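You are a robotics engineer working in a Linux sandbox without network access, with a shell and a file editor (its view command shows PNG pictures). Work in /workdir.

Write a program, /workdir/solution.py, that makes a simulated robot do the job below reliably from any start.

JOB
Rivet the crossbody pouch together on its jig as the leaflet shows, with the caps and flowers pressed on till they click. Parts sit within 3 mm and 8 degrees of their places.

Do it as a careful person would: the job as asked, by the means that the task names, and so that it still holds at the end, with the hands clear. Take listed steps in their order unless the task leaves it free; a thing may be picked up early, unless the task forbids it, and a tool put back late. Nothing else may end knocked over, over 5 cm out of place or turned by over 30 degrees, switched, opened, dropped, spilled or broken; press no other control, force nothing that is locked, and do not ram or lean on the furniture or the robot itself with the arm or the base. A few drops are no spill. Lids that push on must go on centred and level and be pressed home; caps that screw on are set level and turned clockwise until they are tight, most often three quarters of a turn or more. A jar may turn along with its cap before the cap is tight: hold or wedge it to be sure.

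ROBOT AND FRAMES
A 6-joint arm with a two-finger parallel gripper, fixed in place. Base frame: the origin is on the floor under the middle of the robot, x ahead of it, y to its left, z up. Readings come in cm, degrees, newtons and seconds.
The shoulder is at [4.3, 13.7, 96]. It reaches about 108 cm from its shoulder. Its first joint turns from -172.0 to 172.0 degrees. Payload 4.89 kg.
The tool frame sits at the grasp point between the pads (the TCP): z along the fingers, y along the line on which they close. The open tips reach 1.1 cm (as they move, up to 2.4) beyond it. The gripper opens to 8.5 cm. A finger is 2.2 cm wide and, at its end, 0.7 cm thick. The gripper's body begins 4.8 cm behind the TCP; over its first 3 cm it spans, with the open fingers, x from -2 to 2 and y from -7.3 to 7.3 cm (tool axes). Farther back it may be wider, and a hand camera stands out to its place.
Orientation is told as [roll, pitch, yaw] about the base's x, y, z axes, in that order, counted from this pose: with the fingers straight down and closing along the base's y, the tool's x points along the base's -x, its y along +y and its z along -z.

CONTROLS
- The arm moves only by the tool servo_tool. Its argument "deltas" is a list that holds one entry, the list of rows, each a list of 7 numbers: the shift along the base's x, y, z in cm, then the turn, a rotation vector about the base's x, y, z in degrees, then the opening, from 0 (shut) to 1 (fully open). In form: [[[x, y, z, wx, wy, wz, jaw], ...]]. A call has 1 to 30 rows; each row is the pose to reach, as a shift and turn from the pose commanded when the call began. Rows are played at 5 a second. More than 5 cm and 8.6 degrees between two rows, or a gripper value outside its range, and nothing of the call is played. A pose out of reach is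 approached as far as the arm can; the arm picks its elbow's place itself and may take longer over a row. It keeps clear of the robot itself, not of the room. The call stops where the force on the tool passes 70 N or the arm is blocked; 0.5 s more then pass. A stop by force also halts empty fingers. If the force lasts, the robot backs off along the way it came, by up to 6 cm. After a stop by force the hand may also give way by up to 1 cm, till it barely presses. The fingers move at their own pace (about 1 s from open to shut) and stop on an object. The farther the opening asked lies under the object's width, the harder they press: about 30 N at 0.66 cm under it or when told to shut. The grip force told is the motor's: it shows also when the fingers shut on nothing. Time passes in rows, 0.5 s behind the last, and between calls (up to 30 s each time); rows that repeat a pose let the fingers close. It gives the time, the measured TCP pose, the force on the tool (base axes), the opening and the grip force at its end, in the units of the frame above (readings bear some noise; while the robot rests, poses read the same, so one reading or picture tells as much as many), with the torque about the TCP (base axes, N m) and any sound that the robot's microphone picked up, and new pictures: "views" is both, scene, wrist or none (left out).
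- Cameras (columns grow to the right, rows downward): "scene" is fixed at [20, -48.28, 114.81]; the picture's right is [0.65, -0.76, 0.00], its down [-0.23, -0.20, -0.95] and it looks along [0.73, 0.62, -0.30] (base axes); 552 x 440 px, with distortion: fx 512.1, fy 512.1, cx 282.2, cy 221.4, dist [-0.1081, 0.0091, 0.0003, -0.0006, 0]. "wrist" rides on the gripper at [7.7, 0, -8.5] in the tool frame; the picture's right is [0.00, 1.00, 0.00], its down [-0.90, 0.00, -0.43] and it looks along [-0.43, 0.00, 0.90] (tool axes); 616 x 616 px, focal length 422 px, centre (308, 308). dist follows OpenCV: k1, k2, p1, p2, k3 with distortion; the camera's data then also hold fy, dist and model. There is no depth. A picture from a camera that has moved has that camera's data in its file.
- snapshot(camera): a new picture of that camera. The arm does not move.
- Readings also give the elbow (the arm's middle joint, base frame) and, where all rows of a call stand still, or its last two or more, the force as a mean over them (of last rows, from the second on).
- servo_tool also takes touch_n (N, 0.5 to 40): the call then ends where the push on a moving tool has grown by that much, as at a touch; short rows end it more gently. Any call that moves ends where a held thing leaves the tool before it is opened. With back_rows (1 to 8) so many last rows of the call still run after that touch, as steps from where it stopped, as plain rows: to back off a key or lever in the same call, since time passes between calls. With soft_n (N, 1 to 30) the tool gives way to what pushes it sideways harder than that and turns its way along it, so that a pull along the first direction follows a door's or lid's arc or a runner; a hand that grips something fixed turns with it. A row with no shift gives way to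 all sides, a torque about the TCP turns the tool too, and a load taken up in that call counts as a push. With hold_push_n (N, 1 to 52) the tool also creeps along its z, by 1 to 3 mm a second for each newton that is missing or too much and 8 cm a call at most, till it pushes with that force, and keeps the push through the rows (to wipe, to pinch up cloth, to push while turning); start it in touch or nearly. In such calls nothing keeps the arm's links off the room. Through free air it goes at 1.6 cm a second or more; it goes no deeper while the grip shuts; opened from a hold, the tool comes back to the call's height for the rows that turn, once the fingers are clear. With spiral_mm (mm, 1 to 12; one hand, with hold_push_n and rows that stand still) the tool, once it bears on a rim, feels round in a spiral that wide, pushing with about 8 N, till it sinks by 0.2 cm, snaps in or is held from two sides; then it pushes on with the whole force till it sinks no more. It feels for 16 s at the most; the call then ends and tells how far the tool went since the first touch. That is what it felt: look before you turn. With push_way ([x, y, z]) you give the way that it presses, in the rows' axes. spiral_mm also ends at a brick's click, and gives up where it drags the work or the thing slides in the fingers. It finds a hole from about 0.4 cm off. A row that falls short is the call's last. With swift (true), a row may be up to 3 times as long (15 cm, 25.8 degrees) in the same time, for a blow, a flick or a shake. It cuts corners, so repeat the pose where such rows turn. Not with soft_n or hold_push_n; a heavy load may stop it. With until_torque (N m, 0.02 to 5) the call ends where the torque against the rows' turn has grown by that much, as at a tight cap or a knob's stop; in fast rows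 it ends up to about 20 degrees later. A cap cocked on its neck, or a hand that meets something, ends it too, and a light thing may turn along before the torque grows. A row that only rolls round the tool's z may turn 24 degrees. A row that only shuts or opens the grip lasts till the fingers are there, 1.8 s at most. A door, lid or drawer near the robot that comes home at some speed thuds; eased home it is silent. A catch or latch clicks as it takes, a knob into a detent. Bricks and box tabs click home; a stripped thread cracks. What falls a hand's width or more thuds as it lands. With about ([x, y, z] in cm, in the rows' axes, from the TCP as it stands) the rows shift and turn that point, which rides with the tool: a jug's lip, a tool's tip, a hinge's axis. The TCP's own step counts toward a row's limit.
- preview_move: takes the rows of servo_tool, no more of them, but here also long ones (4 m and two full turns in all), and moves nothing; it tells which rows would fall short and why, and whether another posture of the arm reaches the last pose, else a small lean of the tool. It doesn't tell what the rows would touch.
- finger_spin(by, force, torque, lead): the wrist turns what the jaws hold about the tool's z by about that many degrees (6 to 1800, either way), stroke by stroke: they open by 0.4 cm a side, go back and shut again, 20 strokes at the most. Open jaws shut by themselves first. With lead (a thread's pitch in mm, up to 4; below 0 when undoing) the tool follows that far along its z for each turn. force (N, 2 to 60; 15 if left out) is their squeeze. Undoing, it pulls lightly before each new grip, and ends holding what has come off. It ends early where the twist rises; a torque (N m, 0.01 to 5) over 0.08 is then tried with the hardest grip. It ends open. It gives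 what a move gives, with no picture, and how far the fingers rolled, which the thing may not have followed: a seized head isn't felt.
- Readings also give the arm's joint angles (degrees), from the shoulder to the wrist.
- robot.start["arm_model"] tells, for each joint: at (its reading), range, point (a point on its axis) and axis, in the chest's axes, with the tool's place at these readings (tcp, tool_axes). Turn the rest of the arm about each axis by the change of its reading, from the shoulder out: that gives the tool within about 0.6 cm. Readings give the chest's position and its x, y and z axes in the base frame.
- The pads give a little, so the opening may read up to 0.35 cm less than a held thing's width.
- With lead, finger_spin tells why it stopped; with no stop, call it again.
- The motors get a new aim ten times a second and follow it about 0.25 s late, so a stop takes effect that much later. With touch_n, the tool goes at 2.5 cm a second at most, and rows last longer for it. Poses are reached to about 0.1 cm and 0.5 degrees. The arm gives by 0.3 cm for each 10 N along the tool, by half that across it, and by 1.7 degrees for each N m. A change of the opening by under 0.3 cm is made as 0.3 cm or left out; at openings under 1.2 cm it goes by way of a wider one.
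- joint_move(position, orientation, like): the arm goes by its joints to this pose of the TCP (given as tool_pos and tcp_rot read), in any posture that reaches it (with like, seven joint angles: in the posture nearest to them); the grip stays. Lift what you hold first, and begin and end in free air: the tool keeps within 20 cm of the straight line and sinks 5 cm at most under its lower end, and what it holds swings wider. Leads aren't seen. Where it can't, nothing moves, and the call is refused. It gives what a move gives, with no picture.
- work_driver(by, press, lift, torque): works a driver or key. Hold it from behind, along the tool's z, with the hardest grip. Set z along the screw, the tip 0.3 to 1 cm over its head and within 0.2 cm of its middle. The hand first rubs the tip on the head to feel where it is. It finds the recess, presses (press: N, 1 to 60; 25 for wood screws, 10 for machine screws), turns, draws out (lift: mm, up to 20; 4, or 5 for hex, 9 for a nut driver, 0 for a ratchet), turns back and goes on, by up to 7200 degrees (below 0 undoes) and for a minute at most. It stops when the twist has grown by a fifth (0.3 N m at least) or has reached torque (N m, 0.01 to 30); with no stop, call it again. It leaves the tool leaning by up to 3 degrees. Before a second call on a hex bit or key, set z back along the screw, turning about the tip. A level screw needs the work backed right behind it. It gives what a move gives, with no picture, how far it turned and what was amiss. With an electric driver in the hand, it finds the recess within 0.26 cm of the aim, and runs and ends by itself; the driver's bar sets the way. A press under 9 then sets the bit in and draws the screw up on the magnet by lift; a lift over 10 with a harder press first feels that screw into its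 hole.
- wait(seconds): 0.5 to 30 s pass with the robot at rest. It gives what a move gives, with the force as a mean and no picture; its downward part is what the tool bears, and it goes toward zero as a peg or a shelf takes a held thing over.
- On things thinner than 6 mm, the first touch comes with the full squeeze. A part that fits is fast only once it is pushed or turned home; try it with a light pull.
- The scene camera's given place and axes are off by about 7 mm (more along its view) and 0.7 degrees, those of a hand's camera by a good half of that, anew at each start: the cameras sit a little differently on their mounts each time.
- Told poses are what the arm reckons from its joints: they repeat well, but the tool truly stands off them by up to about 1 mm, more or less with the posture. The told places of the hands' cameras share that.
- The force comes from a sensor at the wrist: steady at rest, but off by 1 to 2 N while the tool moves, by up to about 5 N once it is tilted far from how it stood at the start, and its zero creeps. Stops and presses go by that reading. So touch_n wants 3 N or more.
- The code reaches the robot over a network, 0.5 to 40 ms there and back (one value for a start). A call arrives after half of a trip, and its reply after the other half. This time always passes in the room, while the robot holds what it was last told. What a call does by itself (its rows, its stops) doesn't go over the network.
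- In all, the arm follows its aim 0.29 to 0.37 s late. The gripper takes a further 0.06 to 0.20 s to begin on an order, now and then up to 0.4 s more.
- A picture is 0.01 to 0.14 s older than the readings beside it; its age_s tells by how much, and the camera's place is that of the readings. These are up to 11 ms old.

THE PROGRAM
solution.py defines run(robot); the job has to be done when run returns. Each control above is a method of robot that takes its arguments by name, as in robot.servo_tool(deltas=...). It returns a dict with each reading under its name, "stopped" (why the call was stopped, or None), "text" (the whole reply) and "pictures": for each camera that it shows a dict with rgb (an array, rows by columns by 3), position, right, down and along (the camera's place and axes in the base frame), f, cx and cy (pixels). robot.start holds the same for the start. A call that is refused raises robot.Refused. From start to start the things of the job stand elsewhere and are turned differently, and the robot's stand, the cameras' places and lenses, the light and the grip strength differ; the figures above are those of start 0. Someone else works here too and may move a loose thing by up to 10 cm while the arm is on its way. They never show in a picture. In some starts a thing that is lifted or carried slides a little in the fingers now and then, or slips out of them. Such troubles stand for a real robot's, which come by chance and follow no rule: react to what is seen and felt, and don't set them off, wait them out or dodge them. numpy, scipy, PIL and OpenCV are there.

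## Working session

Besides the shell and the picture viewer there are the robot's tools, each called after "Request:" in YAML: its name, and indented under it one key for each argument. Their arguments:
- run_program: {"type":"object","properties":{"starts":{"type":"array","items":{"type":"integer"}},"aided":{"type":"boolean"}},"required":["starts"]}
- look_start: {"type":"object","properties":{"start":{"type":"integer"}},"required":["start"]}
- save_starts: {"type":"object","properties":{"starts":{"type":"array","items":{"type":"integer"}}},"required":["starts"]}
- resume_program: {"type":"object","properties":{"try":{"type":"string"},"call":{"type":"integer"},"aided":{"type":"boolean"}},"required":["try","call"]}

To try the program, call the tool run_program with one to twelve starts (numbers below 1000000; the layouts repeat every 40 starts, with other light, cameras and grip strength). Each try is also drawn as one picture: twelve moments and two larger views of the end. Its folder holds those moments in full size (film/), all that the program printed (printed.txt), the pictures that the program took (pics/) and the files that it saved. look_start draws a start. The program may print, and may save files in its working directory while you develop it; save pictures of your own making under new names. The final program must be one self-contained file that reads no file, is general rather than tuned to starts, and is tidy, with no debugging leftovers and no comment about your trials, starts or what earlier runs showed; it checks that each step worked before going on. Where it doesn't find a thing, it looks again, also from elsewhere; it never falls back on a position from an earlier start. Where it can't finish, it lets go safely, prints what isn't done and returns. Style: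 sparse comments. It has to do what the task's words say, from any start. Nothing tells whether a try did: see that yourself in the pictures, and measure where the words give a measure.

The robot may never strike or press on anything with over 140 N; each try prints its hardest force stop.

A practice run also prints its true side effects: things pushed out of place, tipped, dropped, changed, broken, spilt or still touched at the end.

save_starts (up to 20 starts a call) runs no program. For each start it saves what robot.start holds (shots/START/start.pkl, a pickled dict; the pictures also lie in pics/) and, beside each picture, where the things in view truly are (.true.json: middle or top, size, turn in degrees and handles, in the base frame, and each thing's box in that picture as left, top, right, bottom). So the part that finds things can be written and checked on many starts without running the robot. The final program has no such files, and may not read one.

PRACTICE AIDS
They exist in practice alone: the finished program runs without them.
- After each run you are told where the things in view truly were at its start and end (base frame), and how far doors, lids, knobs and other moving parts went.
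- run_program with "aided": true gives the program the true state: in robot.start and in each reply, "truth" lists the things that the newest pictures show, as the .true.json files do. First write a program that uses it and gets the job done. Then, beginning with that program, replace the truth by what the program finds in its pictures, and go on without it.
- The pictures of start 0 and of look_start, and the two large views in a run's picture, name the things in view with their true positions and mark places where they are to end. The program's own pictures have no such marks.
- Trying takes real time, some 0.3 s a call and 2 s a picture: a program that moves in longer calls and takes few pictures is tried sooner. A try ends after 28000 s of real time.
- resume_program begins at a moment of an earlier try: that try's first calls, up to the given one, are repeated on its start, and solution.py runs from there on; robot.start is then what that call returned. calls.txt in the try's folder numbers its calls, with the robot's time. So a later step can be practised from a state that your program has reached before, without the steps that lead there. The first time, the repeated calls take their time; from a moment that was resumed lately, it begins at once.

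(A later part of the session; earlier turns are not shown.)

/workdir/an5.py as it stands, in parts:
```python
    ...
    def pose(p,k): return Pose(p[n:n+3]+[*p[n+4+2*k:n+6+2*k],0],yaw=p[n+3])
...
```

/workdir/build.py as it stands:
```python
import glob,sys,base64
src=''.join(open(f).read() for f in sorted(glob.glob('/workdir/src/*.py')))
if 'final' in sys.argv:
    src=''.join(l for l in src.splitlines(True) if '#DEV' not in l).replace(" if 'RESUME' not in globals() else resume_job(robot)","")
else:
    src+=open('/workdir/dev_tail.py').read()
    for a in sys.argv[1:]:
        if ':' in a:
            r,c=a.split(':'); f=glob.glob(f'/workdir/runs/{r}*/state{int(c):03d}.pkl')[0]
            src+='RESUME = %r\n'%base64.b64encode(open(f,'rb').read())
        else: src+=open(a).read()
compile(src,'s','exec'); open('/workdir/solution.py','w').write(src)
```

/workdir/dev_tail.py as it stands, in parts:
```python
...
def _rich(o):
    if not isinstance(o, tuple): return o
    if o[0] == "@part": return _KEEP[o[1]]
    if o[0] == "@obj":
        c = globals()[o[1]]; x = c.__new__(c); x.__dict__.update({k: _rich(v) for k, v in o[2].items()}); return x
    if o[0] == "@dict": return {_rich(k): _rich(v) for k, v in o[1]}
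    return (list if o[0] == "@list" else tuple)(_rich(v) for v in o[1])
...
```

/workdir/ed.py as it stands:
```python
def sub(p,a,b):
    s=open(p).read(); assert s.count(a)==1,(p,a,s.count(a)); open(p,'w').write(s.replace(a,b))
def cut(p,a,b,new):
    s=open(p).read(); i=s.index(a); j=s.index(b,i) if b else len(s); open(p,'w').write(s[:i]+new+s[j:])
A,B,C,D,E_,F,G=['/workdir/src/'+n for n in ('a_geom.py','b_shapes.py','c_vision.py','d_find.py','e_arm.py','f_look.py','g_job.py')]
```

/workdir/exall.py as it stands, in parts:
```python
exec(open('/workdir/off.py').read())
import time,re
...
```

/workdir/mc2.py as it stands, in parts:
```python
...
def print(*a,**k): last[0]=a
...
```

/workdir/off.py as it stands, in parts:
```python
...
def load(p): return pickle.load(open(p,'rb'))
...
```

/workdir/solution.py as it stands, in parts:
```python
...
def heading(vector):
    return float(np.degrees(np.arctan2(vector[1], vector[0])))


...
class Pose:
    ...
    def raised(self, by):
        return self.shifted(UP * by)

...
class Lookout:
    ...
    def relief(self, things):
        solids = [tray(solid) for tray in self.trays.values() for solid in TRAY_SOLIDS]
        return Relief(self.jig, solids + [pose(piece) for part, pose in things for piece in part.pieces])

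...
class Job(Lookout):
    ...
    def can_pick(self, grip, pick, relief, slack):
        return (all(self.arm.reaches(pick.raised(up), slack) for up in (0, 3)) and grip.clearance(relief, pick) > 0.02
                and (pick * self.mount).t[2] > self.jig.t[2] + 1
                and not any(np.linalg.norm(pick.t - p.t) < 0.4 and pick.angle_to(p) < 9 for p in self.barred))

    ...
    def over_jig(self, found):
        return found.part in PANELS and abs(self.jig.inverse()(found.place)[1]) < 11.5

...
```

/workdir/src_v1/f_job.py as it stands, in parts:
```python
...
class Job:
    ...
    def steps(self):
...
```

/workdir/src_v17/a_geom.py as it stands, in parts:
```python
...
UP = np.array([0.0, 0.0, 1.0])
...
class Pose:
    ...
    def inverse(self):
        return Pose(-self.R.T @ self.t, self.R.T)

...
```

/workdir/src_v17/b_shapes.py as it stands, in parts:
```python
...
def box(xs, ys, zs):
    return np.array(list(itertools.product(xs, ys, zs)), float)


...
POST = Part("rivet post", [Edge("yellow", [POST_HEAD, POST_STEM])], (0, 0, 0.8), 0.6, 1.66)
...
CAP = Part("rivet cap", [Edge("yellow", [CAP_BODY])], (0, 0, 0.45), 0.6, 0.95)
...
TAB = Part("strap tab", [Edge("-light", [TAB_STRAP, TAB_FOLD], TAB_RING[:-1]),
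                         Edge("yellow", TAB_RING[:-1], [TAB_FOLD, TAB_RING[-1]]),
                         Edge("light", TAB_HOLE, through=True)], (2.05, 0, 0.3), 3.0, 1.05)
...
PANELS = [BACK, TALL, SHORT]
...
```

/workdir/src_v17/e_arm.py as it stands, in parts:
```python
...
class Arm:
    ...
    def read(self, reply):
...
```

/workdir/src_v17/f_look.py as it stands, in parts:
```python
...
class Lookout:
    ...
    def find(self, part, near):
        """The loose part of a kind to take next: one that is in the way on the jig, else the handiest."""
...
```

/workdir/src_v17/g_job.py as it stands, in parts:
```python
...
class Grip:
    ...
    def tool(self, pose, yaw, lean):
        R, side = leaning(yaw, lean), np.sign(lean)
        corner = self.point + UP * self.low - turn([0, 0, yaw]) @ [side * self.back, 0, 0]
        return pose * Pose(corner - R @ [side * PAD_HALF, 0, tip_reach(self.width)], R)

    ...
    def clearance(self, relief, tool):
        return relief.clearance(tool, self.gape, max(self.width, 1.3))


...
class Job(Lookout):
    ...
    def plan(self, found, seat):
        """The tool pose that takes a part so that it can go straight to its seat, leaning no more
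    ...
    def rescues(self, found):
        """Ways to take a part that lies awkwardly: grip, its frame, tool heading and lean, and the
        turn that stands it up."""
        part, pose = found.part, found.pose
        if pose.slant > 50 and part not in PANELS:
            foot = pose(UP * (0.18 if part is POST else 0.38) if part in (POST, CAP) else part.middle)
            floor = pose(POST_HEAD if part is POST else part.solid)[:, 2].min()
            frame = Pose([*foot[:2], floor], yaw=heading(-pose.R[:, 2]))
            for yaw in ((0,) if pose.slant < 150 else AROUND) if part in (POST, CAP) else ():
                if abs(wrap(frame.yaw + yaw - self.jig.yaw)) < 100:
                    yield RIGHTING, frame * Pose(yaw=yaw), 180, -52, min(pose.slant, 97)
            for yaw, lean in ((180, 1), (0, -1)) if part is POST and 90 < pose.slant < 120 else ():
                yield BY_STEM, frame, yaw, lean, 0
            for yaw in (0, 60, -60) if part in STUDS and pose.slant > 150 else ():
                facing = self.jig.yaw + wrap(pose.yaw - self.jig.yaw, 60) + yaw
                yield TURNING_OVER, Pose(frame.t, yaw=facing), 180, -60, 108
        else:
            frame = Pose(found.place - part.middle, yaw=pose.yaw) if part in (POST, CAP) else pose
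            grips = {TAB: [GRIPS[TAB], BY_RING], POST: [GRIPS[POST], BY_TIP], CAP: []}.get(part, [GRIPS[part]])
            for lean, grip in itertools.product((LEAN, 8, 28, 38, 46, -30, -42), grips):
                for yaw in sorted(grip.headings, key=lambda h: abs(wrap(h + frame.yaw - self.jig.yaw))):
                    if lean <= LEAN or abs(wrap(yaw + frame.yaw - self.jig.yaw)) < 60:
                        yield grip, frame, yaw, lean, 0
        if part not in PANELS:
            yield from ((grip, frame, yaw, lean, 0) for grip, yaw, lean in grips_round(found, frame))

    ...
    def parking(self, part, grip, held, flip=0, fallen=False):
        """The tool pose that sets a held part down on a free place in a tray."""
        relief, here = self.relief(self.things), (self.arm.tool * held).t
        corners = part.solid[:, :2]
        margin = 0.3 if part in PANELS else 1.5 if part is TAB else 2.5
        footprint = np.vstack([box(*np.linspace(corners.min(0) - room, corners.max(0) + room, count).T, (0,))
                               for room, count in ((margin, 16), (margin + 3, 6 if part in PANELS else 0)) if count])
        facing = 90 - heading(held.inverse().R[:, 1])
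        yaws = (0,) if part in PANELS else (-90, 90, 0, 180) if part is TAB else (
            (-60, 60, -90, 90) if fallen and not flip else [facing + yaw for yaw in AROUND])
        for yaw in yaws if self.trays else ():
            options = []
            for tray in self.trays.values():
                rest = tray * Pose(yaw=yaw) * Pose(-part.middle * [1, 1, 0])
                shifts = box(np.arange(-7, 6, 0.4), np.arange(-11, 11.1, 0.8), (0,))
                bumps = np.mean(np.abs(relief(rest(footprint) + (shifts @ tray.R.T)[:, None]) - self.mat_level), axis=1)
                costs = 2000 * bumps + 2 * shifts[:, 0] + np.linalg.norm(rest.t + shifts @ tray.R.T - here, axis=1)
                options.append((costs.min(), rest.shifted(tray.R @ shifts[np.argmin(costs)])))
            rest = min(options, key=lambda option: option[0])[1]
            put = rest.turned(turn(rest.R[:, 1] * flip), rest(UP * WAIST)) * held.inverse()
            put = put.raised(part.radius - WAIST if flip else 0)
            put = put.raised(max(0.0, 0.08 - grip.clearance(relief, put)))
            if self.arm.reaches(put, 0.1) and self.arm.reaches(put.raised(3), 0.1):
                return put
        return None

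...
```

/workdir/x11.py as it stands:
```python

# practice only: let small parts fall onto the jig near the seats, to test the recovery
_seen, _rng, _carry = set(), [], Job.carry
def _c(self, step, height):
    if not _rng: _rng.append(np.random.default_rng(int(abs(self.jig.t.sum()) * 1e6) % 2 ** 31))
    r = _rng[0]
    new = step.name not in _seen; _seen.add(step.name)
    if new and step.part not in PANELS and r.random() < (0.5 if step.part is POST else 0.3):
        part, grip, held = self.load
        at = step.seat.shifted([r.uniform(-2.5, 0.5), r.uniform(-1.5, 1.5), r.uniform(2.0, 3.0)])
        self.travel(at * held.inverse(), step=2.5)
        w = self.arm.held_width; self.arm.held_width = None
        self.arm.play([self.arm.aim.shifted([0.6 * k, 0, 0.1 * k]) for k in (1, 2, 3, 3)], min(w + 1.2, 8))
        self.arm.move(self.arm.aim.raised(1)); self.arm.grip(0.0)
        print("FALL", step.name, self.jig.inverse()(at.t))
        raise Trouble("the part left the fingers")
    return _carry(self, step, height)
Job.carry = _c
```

View /tmp/a.png

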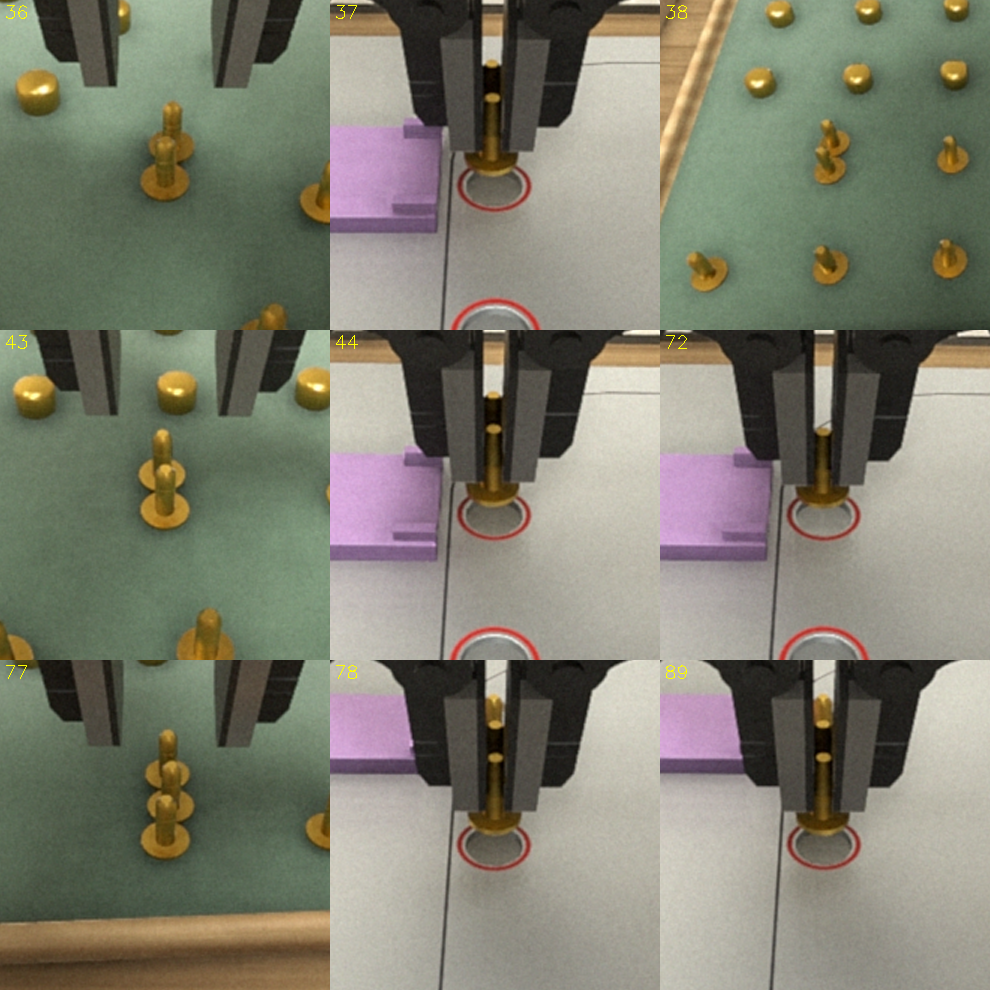

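```bash
cd /workdir && python - <<'E'
from ed import *
sub(G,'''relief.clearance(tool, self.gape, max(self.width, 1.3))''','''relief.clearance(tool, *{self.gape, self.width, max(self.width, 1.3)})''')
cut(G,'''        margin = 0.3 if part in PANELS''','''        facing = 90 -''','''        margins = ((0.3, 16), (3.3, 6)) if part in PANELS else ((0.5, 16), (1.5, 14), (2.5, 16 * (part is not TAB)))
        footprint = np.vstack([box(*np.linspace(corners.min(0) - room, corners.max(0) + room, count).T, (0,))
                               for room, count in margins if count])
''')
E
sed -n '/def parking/,/def park(/p' src/g_job.py
cat > /tmp/q7.py <<'E'
exec(open('/workdir/off.py').read())
import time
for call in (57,72,123):
    st=_rich(load(f'/workdir/runs/061_start703/state{call:03d}.pkl')['state'])
    j=Job.__new__(Job); j.__dict__.update(st); j.tried=collections.Counter()
    print([ (f.part.name[6:9],*np.round(j.jig.inverse()(f.place)[:2],1).tolist()) for f in j.loose if f.part in (POST,CAP)])
    f=j.find(POST,j.steps[0].seat.t); j.loose.remove(f)
    print(call,'found',j.jig.inverse()(f.place),f.pose.slant)
    if f.pose.slant>50:
        grip,frame,yaw,lean,flip=next(j.rescues(f)); pick=grip.tool(frame,yaw,lean); held=pick.inverse()*frame
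        t=time.time(); put=j.parking(POST,grip,held,flip,True); print('put',j.jig.inverse()(put.t),j.jig.inverse()((put*held)(UP*.58)),time.time()-t)
    else: print(j.plan(f,j.steps[0].seat) is not None)
E
python /tmp/q7.py
```

```text
    def parking(self, part, grip, held, flip=0, fallen=False):
        """The tool pose that sets a held part down on a free place in a tray."""
        relief, here = self.relief(self.things), (self.arm.tool * held).t
        corners = part.solid[:, :2]
        margins = ((0.3, 16), (3.3, 6)) if part in PANELS else ((0.5, 16), (1.5, 14), (2.5, 16 * (part is not TAB)))
        footprint = np.vstack([box(*np.linspace(corners.min(0) - room, corners.max(0) + room, count).T, (0,))
                               for room, count in margins if count])
        facing = 90 - heading(held.inverse().R[:, 1])
        yaws = (0,) if part in PANELS else (-90, 90, 0, 180) if part is TAB else (
            (-60, 60, -90, 90) if fallen and not flip else [facing + yaw for yaw in AROUND])
        for yaw in yaws if self.trays else ():
            options = []
            for tray in self.trays.values():
                rest = tray * Pose(yaw=yaw) * Pose(-part.middle * [1, 1, 0])
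                shifts = box(np.arange(-7, 6, 0.4), np.arange(-11, 11.1, 0.8), (0,))
                bumps = np.mean(np.abs(relief(rest(footprint) + (shifts @ tray.R.T)[:, None]) - self.mat_level), axis=1)
                costs = 2000 * bumps + 2 * shifts[:, 0] + np.linalg.norm(rest.t + shifts @ tray.R.T - here, axis=1)
                options.append((costs.min(), rest.shifted(tray.R @ shifts[np.argmin(costs)])))
            rest = min(options, key=lambda option: option[0])[1]
            put = rest.turned(turn(rest.R[:, 1] * flip), rest(UP * WAIST)) * held.inverse()
            put = put.raised(part.radius - WAIST if flip else 0)
            put = put.raised(max(0.0, 0.08 - grip.clearance(relief, put)))
            if self.arm.reaches(put, 0.1) and self.arm.reaches(put.raised(3), 0.1):
                return put
        return None

    def park(self, put):
[('cap', 5.9, -15.8), ('cap', 1.7, -16.0), ('cap', 6.1, -20.0), ('cap', 1.9, -20.2), ('pos', -6.8, -16.6), ('pos', -2.3, -20.5), ('cap', 6.4, -24.2), ('cap', 2.2, -24.4), ('pos', -6.5, -20.8), ('pos', -2.1, -24.7), ('pos', -6.2, -24.9), ('pos', -0.5, -27.3)]
57 found [ -0.481 -27.341  -0.477] 105.99974735265887
put [ -2.528 -28.751   1.675] [ -0.524 -28.632   0.699] 0.13097381591796875
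[('cap', 5.9, -15.8), ('cap', 1.7, -16.0), ('cap', 6.1, -20.0), ('cap', 1.9, -20.2), ('pos', -6.8, -16.6), ('pos', -2.3, -20.5), ('cap', 6.4, -24.2), ('cap', 2.2, -24.4), ('pos', -6.5, -20.8), ('pos', -2.1, -24.7), ('pos', -6.2, -24.9), ('pos', -2.8, -19.4)]
72 found [ -2.766 -19.396  -0.109] 0.0005938104655380035
plan rivet post 0.9 46.0 0 -60 0.08
True
[('cap', 5.9, -15.8), ('cap', 1.7, -16.0), ('cap', 6.1, -20.0), ('cap', 1.9, -20.2), ('pos', -6.8, -16.6), ('cap', 6.4, -24.2), ('cap', 2.2, -24.4), ('pos', -6.5, -20.8), ('pos', -2.1, -24.7), ('pos', -6.2, -24.9), ('pos', -1.3, -19.8), ('pos', -2.5, -19.9)]
123 found [ -2.55  -19.931  -0.099] 0.0007402995420482347
plan rivet post 0.9 44.0 0 0 0.11
True
```

```bash
cd /workdir && python - <<'E'
from ed import *
cut(G,'''        margins = ((0.3, 16)''','''        facing = 90 -''','''        margins = [(0.3, 16), (3.3, 6)] if part in PANELS else [(0.5, 16), (1.5, 16)] + [(2.5, 16)] * (part is not TAB)
        footprint = np.vstack([box(*np.linspace(corners.min(0) - room, corners.max(0) + room, count).T, (0,))
                               for room, count in margins])
''')
E
python build.py x11.py
```

```text
(no output)
```

Request:
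run_program:
  starts: [750,762,771,783,797,808]

```text
start 750: the program ran to its end; ended at 924 s after 392 calls; force stops 0; side effects: none; picture: runs/062_start750/film.png
truly, at the start (base frame, cm): rivet post middle [78.8, 9.1, 76.3], turned -87.0 degrees; rivet post middle [79.0, 5.0, 76.3], turned -87.0 degrees; rivet post middle [79.2, 0.8, 76.3], turned -87.0 degrees; rivet post middle [83.0, 9.4, 76.3], turned -87.0 degrees; rivet post middle [83.2, 5.2, 76.3], turned -87.0 degrees; rivet post middle [83.4, 1.0, 76.3], turned -87.0 degrees; back panel middle [87.1, 62.3, 76.2], turned -87.0 degrees; tall pocket middle [87.5, 48.3, 76.2], turned -87.0 degrees; short pocket middle [91.5, -9.6, 76.2], turned -87.0 degrees; strap tab middle [80.6, -6.2, 76.0], turned -87.0 degrees; strap tab middle [81.0, -13.2, 76.0], turned -87.0 degrees; rivet cap middle [87.2, 9.6, 76.0], turned -87.0 degrees; rivet cap middle [87.4, 5.4, 76.0], turned -87.0 degrees; rivet cap middle [87.6, 1.2, 76.0], turned -87.0 degrees; rivet cap middle [91.4, 9.8, 76.0], turned -87.0 degrees; rivet cap middle [91.6, 5.6, 76.0], turned -87.0 degrees
truly, at the end (base frame, cm): back panel middle [94.1, 26.4, 77.1], turned -90.0 degrees; tall pocket middle [92.2, 26.5, 77.3], turned -90.0 degrees; short pocket middle [90.2, 26.5, 77.6], turned -90.0 degrees; strap tab middle [98.8, 32.9, 77.5], turned 90.0 degrees; strap tab middle [98.8, 19.9, 77.5], turned -91.0 degrees; rivet cap middle [98.8, 22.0, 77.7], turned -86.0 degrees; rivet cap middle [94.8, 22.1, 77.7], turned -87.0 degrees; rivet cap middle [85.3, 30.8, 77.7], turned -87.0 degrees; rivet cap middle [98.9, 30.9, 77.7], turned -87.0 degrees; rivet cap middle [94.8, 30.8, 77.7], turned -111.0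 degrees; rivet cap middle [85.3, 22.1, 77.7], turned -87.0 degrees; felt flower middle [88.3, 28.1, 77.8], turned -90.0 degrees; felt flower middle [90.1, 24.6, 77.8], turned -90.0 degrees; rivet jig middle [94.0, 26.5, 76.1], turned -90.0 degrees; crossbody pouch leaflet middle [118.5, 26.5, 88.3], turned -90.0 degrees; rivet tray middle [87.2, -2.3, 75.6], turned -87.0 degrees
Done: the pouch is riveted together.

start 762: the program ran to its end; ended at 1228 s after 495 calls; force stops 0; side effects: none; picture: runs/062_start762/film.png
truly, at the start (base frame, cm): rivet post middle [70.4, -3.8, 76.3], turned -93.0 degrees; rivet post middle [70.1, -8.0, 76.3], turned -93.0 degrees; rivet post middle [69.9, -12.1, 76.3], turned -93.0 degrees; rivet post middle [74.5, -4.0, 76.3], turned -93.0 degrees; rivet post middle [74.3, -8.2, 76.3], turned -93.0 degrees; rivet post middle [74.1, -12.4, 76.3], turned -93.0 degrees; back panel middle [78.0, 46.7, 76.2], turned -89.0 degrees; tall pocket middle [77.9, 32.7, 76.2], turned -89.0 degrees; short pocket middle [81.0, -23.7, 76.2], turned -93.0 degrees; strap tab middle [70.5, -19.2, 76.0], turned -93.0 degrees; strap tab middle [70.1, -26.2, 76.0], turned -93.0 degrees; rivet cap middle [78.7, -4.2, 76.0], turned -93.0 degrees; rivet cap middle [78.5, -8.4, 76.0], turned -93.0 degrees; rivet cap middle [78.3, -12.6, 76.0], turned -93.0 degrees; rivet cap middle [82.9, -4.5, 76.0], turned -93.0 degrees; rivet cap middle [82.7, -8.7, 76.0], turned -93.0 degrees
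truly, at the end (base frame, cm): back panel middle [84.1, 11.5, 77.1], turned -90.0 degrees; tall pocket middle [82.2, 11.5, 77.3], turned -90.0 degrees; short pocket middle [80.2, 11.5, 77.6], turned -90.0 degrees; strap tab middle [88.8, 18.0, 77.5], turned 90.0 degrees; strap tab middle [88.8, 4.9, 77.5], turned -90.0 degrees; rivet cap middle [88.8, 15.9, 77.7], turned 1.0 degrees; rivet cap middle [84.9, 7.1, 77.7], turned -23.0 degrees; rivet cap middle [75.4, 15.9, 77.7], turned -93.0 degrees; rivet cap middle [88.8, 7.1, 77.7], turned 158.0 degrees; rivet cap middle [84.9, 15.9, 77.7], turned -157.0 degrees; rivet cap middle [75.4, 7.1, 77.7], turned -157.0 degrees; felt flower middle [78.3, 13.1, 77.8], turned -149.0 degrees; felt flower middle [80.1, 9.6, 77.8], turned -90.0 degrees; rivet jig middle [84.0, 11.5, 76.1], turned -90.0 degrees; crossbody pouch leaflet middle [108.5, 11.5, 88.3], turned -90.0 degrees; rivet tray middle [77.5, -16.0, 75.6], turned -93.0 degrees
Done: the pouch is riveted together.

start 771: the program ran to its end; ended at 835 s after 373 calls; force stops 0; side effects: none; picture: runs/062_start771/film.png
truly, at the start (base frame, cm): rivet post middle [75.2, 5.3, 76.3], turned -92.0 degrees; rivet post middle [75.1, 1.1, 76.3], turned -92.0 degrees; rivet post middle [74.9, -3.1, 76.3], turned -92.0 degrees; rivet post middle [79.4, 5.2, 76.3], turned -92.0 degrees; rivet post middle [79.3, 1.0, 76.3], turned -92.0 degrees; rivet post middle [79.1, -3.2, 76.3], turned -92.0 degrees; back panel middle [82.4, 59.6, 76.2], turned -90.0 degrees; tall pocket middle [82.0, 45.6, 76.2], turned -90.0 degrees; short pocket middle [86.3, -14.4, 76.2], turned -92.0 degrees; strap tab middle [75.8, -10.1, 76.0], turned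 -92.0 degrees; strap tab middle [75.5, -17.1, 76.0], turned -92.0 degrees; rivet cap middle [83.6, 5.0, 76.0], turned -92.0 degrees; rivet cap middle [83.5, 0.8, 76.0], turned -92.0 degrees; rivet cap middle [83.3, -3.4, 76.0], turned -92.0 degrees; rivet cap middle [87.8, 4.9, 76.0], turned -92.0 degrees; rivet cap middle [87.7, 0.7, 76.0], turned -92.0 degrees
truly, at the end (base frame, cm): back panel middle [89.0, 21.5, 77.1], turned -90.0 degrees; tall pocket middle [87.1, 21.5, 77.3], turned -90.0 degrees; short pocket middle [85.1, 21.4, 77.6], turned -91.0 degrees; strap tab middle [93.7, 28.0, 77.5], turned 91.0 degrees; strap tab middle [93.8, 14.9, 77.5], turned -91.0 degrees; rivet cap middle [93.8, 17.1, 77.7], turned -92.0 degrees; rivet cap middle [89.8, 17.0, 77.7], turned -94.0 degrees; rivet cap middle [80.3, 25.9, 77.7], turned -102.0 degrees; rivet cap middle [93.8, 25.9, 77.7], turned -92.0 degrees; rivet cap middle [89.8, 25.8, 77.7], turned 153.0 degrees; rivet cap middle [80.3, 17.1, 77.7], turned -112.0 degrees; felt flower middle [83.2, 23.1, 77.8], turned -90.0 degrees; felt flower middle [84.9, 19.5, 77.8], turned -90.0 degrees; rivet jig middle [89.0, 21.5, 76.1], turned -90.0 degrees; crossbody pouch leaflet middle [113.5, 21.5, 88.3], turned -90.0 degrees; rivet tray middle [82.6, -6.7, 75.6], turned -92.0 degrees
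Done: the pouch is riveted together.

start 783: the program ran to its end; ended at 1181 s after 489 calls; force stops 0; side effects: none; picture: runs/062_start783/film.png
truly, at the start (base frame, cm): rivet post middle [78.6, 4.9, 76.3], turned -87.0 degrees; rivet post middle [78.9, 0.7, 76.3], turned -87.0 degrees; rivet post middle [79.1, -3.5, 76.3], turned -87.0 degrees; rivet post middle [82.8, 5.1, 76.3], turned -87.0 degrees; rivet post middle [83.1, 0.9, 76.3], turned -87.0 degrees; rivet post middle [83.3, -3.3, 76.3], turned -87.0 degrees; back panel middle [85.7, 55.9, 76.2], turned -90.0 degrees; tall pocket middle [85.3, 41.9, 76.2], turned -90.0 degrees; short pocket middle [91.5, -13.7, 76.2], turned -87.0 degrees; strap tab middle [80.6, -10.5, 76.0], turned -87.0 degrees; strap tab middle [81.0, -17.4, 76.0], turned -87.0 degrees; rivet cap middle [87.0, 5.4, 76.0], turned -87.0 degrees; rivet cap middle [87.3, 1.2, 76.0], turned -87.0 degrees; rivet cap middle [87.5, -3.0, 76.0], turned -87.0 degrees; rivet cap middle [91.2, 5.6, 76.0], turned -87.0 degrees; rivet cap middle [91.5, 1.4, 76.0], turned -87.0 degrees
truly, at the end (base frame, cm): back panel middle [94.0, 21.5, 77.1], turned -90.0 degrees; tall pocket middle [92.1, 21.5, 77.3], turned -90.0 degrees; short pocket middle [90.0, 21.5, 77.6], turned -90.0 degrees; strap tab middle [98.7, 27.9, 77.5], turned 90.0 degrees; strap tab middle [98.8, 14.9, 77.5], turned -91.0 degrees; rivet cap middle [98.8, 17.1, 77.7], turned -86.0 degrees; rivet cap middle [94.8, 17.1, 77.7], turned -86.0 degrees; rivet cap middle [85.3, 25.9, 77.7], turned -86.0 degrees; rivet cap middle [98.8, 25.8, 77.7], turned -87.0 degrees; rivet cap middle [94.8, 25.9, 77.7], turned -86.0 degrees; rivet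 cap middle [85.3, 17.0, 77.7], turned -86.0 degrees; felt flower middle [88.1, 23.1, 77.8], turned -90.0 degrees; felt flower middle [89.9, 19.6, 77.8], turned -89.0 degrees; rivet jig middle [94.0, 21.5, 76.1], turned -90.0 degrees; crossbody pouch leaflet middle [118.5, 21.5, 88.3], turned -90.0 degrees; rivet tray middle [87.1, -6.4, 75.6], turned -87.0 degrees
Done: the pouch is riveted together.

start 797: the program ran to its end; ended at 758 s after 341 calls; force stops 0; side effects: none; picture: runs/062_start797/film.png
truly, at the start (base frame, cm): rivet post middle [69.0, 5.9, 76.3], turned -92.0 degrees; rivet post middle [68.8, 1.7, 76.3], turned -92.0 degrees; rivet post middle [68.7, -2.5, 76.3], turned -92.0 degrees; rivet post middle [73.2, 5.8, 76.3], turned -92.0 degrees; rivet post middle [73.0, 1.6, 76.3], turned -92.0 degrees; rivet post middle [72.9, -2.6, 76.3], turned -92.0 degrees; back panel middle [76.3, 59.9, 76.2], turned -87.0 degrees; tall pocket middle [76.8, 45.9, 76.2], turned -87.0 degrees; short pocket middle [80.0, -13.8, 76.2], turned -92.0 degrees; strap tab middle [69.5, -9.5, 76.0], turned -92.0 degrees; strap tab middle [69.2, -16.5, 76.0], turned -92.0 degrees; rivet cap middle [77.4, 5.6, 76.0], turned -92.0 degrees; rivet cap middle [77.2, 1.4, 76.0], turned -92.0 degrees; rivet cap middle [77.1, -2.8, 76.0], turned -92.0 degrees; rivet cap middle [81.6, 5.5, 76.0], turned -92.0 degrees; rivet cap middle [81.4, 1.3, 76.0], turned -92.0 degrees
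truly, at the end (base frame, cm): back panel middle [84.0, 21.5, 77.1], turned -90.0 degrees; tall pocket middle [82.1, 21.5, 77.3], turned -90.0 degrees; short pocket middle [80.1, 21.5, 77.6], turned -90.0 degrees; strap tab middle [88.8, 28.1, 77.5], turned 90.0 degrees; strap tab middle [88.8, 14.9, 77.5], turned -91.0 degrees; rivet cap middle [88.8, 17.0, 77.7], turned -92.0 degrees; rivet cap middle [84.8, 17.1, 77.7], turned -92.0 degrees; rivet cap middle [75.3, 25.9, 77.7], turned -92.0 degrees; rivet cap middle [88.8, 25.9, 77.7], turned -93.0 degrees; rivet cap middle [84.8, 25.9, 77.7], turned -156.0 degrees; rivet cap middle [75.3, 17.1, 77.7], turned -93.0 degrees; felt flower middle [78.2, 23.2, 77.8], turned -89.0 degrees; felt flower middle [80.0, 19.6, 77.8], turned -89.0 degrees; rivet jig middle [84.0, 21.5, 76.1], turned -90.0 degrees; crossbody pouch leaflet middle [108.5, 21.5, 88.3], turned -90.0 degrees; rivet tray middle [76.4, -6.2, 75.6], turned -92.0 degrees
Done: the pouch is riveted together.

start 808: the program ran to its end; ended at 737 s after 319 calls; force stops 0; side effects: none; picture: runs/062_start808/film.png
truly, at the start (base frame, cm): rivet post middle [70.2, -0.7, 76.3], turned -90.0 degrees; rivet post middle [70.2, -4.9, 76.3], turned -90.0 degrees; rivet post middle [70.2, -9.1, 76.3], turned -90.0 degrees; rivet post middle [74.4, -0.7, 76.3], turned -90.0 degrees; rivet post middle [74.4, -4.9, 76.3], turned -90.0 degrees; rivet post middle [74.4, -9.1, 76.3], turned -90.0 degrees; back panel middle [76.6, 54.8, 76.2], turned -90.0 degrees; tall pocket middle [76.2, 40.8, 76.2], turned -90.0 degrees; short pocket middle [81.9, -20.0, 76.2], turned -90.0 degrees; strap tab middle [71.2, -16.1, 76.0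], turned -90.0 degrees; strap tab middle [71.2, -23.1, 76.0], turned -90.0 degrees; rivet cap middle [78.6, -0.7, 76.0], turned -90.0 degrees; rivet cap middle [78.6, -4.9, 76.0], turned -90.0 degrees; rivet cap middle [78.6, -9.1, 76.0], turned -90.0 degrees; rivet cap middle [82.8, -0.7, 76.0], turned -90.0 degrees; rivet cap middle [82.8, -4.9, 76.0], turned -90.0 degrees
truly, at the end (base frame, cm): back panel middle [84.1, 16.5, 77.1], turned -90.0 degrees; tall pocket middle [82.2, 16.5, 77.3], turned -90.0 degrees; short pocket middle [80.1, 16.5, 77.6], turned -90.0 degrees; strap tab middle [88.8, 23.0, 77.5], turned 90.0 degrees; strap tab middle [88.8, 10.0, 77.5], turned -91.0 degrees; rivet cap middle [88.8, 12.1, 77.7], turned -90.0 degrees; rivet cap middle [84.8, 12.1, 77.7], turned -90.0 degrees; rivet cap middle [75.3, 20.9, 77.7], turned -91.0 degrees; rivet cap middle [88.8, 20.9, 77.7], turned -157.0 degrees; rivet cap middle [84.8, 20.9, 77.7], turned -90.0 degrees; rivet cap middle [75.3, 12.1, 77.7], turned -91.0 degrees; felt flower middle [78.2, 18.1, 77.8], turned -30.0 degrees; felt flower middle [80.0, 14.6, 77.8], turned -90.0 degrees; rivet jig middle [84.0, 16.5, 76.1], turned -90.0 degrees; crossbody pouch leaflet middle [108.5, 16.5, 88.3], turned -90.0 degrees; rivet tray middle [78.0, -12.5, 75.6], turned -90.0 degrees
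Done: the pouch is riveted together.
```

```bash
cd /workdir && cp final_v14.py solution.py && cp -r src src_v18 && for d in runs/062_*; do echo "== $d snaps $(grep -c 'heard: snap' $d/log.txt) falls $(grep -c ^FALL $d/log.txt)"; grep -E "^(TROUBLE|NOGRIP|DRAG|SWEEP|BAD|NO )" $d/log.txt | grep -v "left the fingers" | cut -c1-130; done
```

```text
== runs/062_start750 snaps 8 falls 6
NOGRIP back panel [ 1.11 35.77 -0.7 ] 0.101481866469064
NOGRIP back panel [ 1.   35.74 -0.6 ] 0.055671282222060726
SWEEP [-3.5  -0.17 -0.  ] [ 2.67 14.2   1.78]
== runs/062_start762 snaps 8 falls 7
== runs/062_start771 snaps 8 falls 6
== runs/062_start783 snaps 8 falls 6
NOGRIP rivet post [14.22  3.76  0.24] 94.25719143732928
DRAG [-0.87 -0.5   0.  ] [99.63 25.75 79.85] 0.645905052256694
NOGRIP rivet post [14.37  4.18  0.28] 93.57668912678335
DRAG [-0.71 -0.71  0.  ] [99.47 25.95 79.87] 0.6736337894516993
NOGRIP rivet post [13.95  3.71  0.25] 93.66010982294038
DRAG [-0.87 -0.5   0.  ] [99.53 25.84 79.84] 0.6419558218504733
BAD v68 rivet post [-0.05 -0.06  0.  ] 6.652775364250258 -0.47472258372491183 [0.95]
TROUBLE left tab the strap tab is not where it was v98 [-6.5  17.07  4.94] 1.44
== runs/062_start797 snaps 8 falls 6
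== runs/062_start808 snaps 8 falls 4
TROUBLE post 3 the rivet post is not where it was v20 [ -5.26 -17.2    5.2 ] 1.99
```

```bash
cd /workdir && python - <<'E'
from ed import *
sub(G,'''            frame = Pose([*foot[:2], floor], yaw=heading(-pose.R[:, 2]))
''','''            if self.over_jig(found):
                floor = max(floor, self.jig.t[2])  # the fingers cannot follow it into a socket
            frame = Pose([*foot[:2], floor], yaw=heading(-pose.R[:, 2]))
''')
E
cat > /tmp/q8.py <<'E'
exec(open('/workdir/off.py').read())
for run in ('061_start703','062_start783','060_start663'):
  for fn in sorted(glob.glob(f'/workdir/runs/{run}/state*.pkl'))[:12]:
    st=_rich(load(fn)['state'])
    j=Job.__new__(Job); j.__dict__.update(st); j.tried=collections.Counter()
    fs=[f for f in j.loose if f.examined and f.part is POST and j.over_jig(f) and f.pose.slant>50]
    if not fs: continue
    f=fs[0]; j.loose.remove(f); relief=j.relief(j.things)
    ok=[(grip.width,grip.back,round(grip.short,2),up,yaw,lean,flip) for grip,frame,yaw,lean,flip in j.rescues(f) for up in (0,.15) if up+grip.short<.25 and j.can_pick(grip,grip.tool(frame,yaw,lean).raised(up),relief,0.1)]
    print(fn[-26:],round(f.pose.slant),len(ok),ok[:1])
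E
python /tmp/q8.py | head -12
python build.py final && cp solution.py final_v19.py && cp -r src src_v19 && awk 'length>120' solution.py | wc -l && grep -n "print(\|DEV\|log_\|open(\|RESUME\|truth" solution.py; python -m pyflakes solution.py 2>&1 | head; wc -l solution.py
```

```text
/061_start703/state020.pkl 95 74 [(1.2, 0.35, np.float64(0.12), 0, -180, 18.0, 0)]
/061_start703/state028.pkl 94 96 [(1.2, 0.35, np.float64(0.14), 0, -180, 18.0, 0)]
/061_start703/state036.pkl 94 102 [(1.2, 0.35, np.float64(0.16), 0, -180, 18.0, 0)]
/061_start703/state044.pkl 106 240 [(1.2, 0.35, 0.0, 0, -180, 18.0, 0)]
/062_start783/state020.pkl 94 0 []
/062_start783/state028.pkl 94 0 []
/062_start783/state036.pkl 94 0 []
/062_start783/state044.pkl 106 110 [(1.18, 0.0, 0.0, 0, 180, -52, 97)]
/062_start783/state126.pkl 106 630 [(1.18, 0.0, 0.0, 0, 180, -52, 97)]
/060_start663/state041.pkl 116 318 [(1.18, 0.0, 0.0, 0, 180, -52, 97)]
/060_start663/state048.pkl 117 326 [(1.18, 0.0, 0.0, 0, 180, -52, 97)]
/060_start663/state057.pkl 117 326 [(1.18, 0.0, 0.0, 0, 180, -52, 97)]
0
1606:                print(f"{step.name.capitalize()}: {reason}. Trying again.")
1617:        print(f"Not done: {', '.join(left) or 'the last look'} ({reason}).")
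1621:        print("Done: the pouch is riveted together.")
python3.13: No module named pyflakes
1621 solution.py
```

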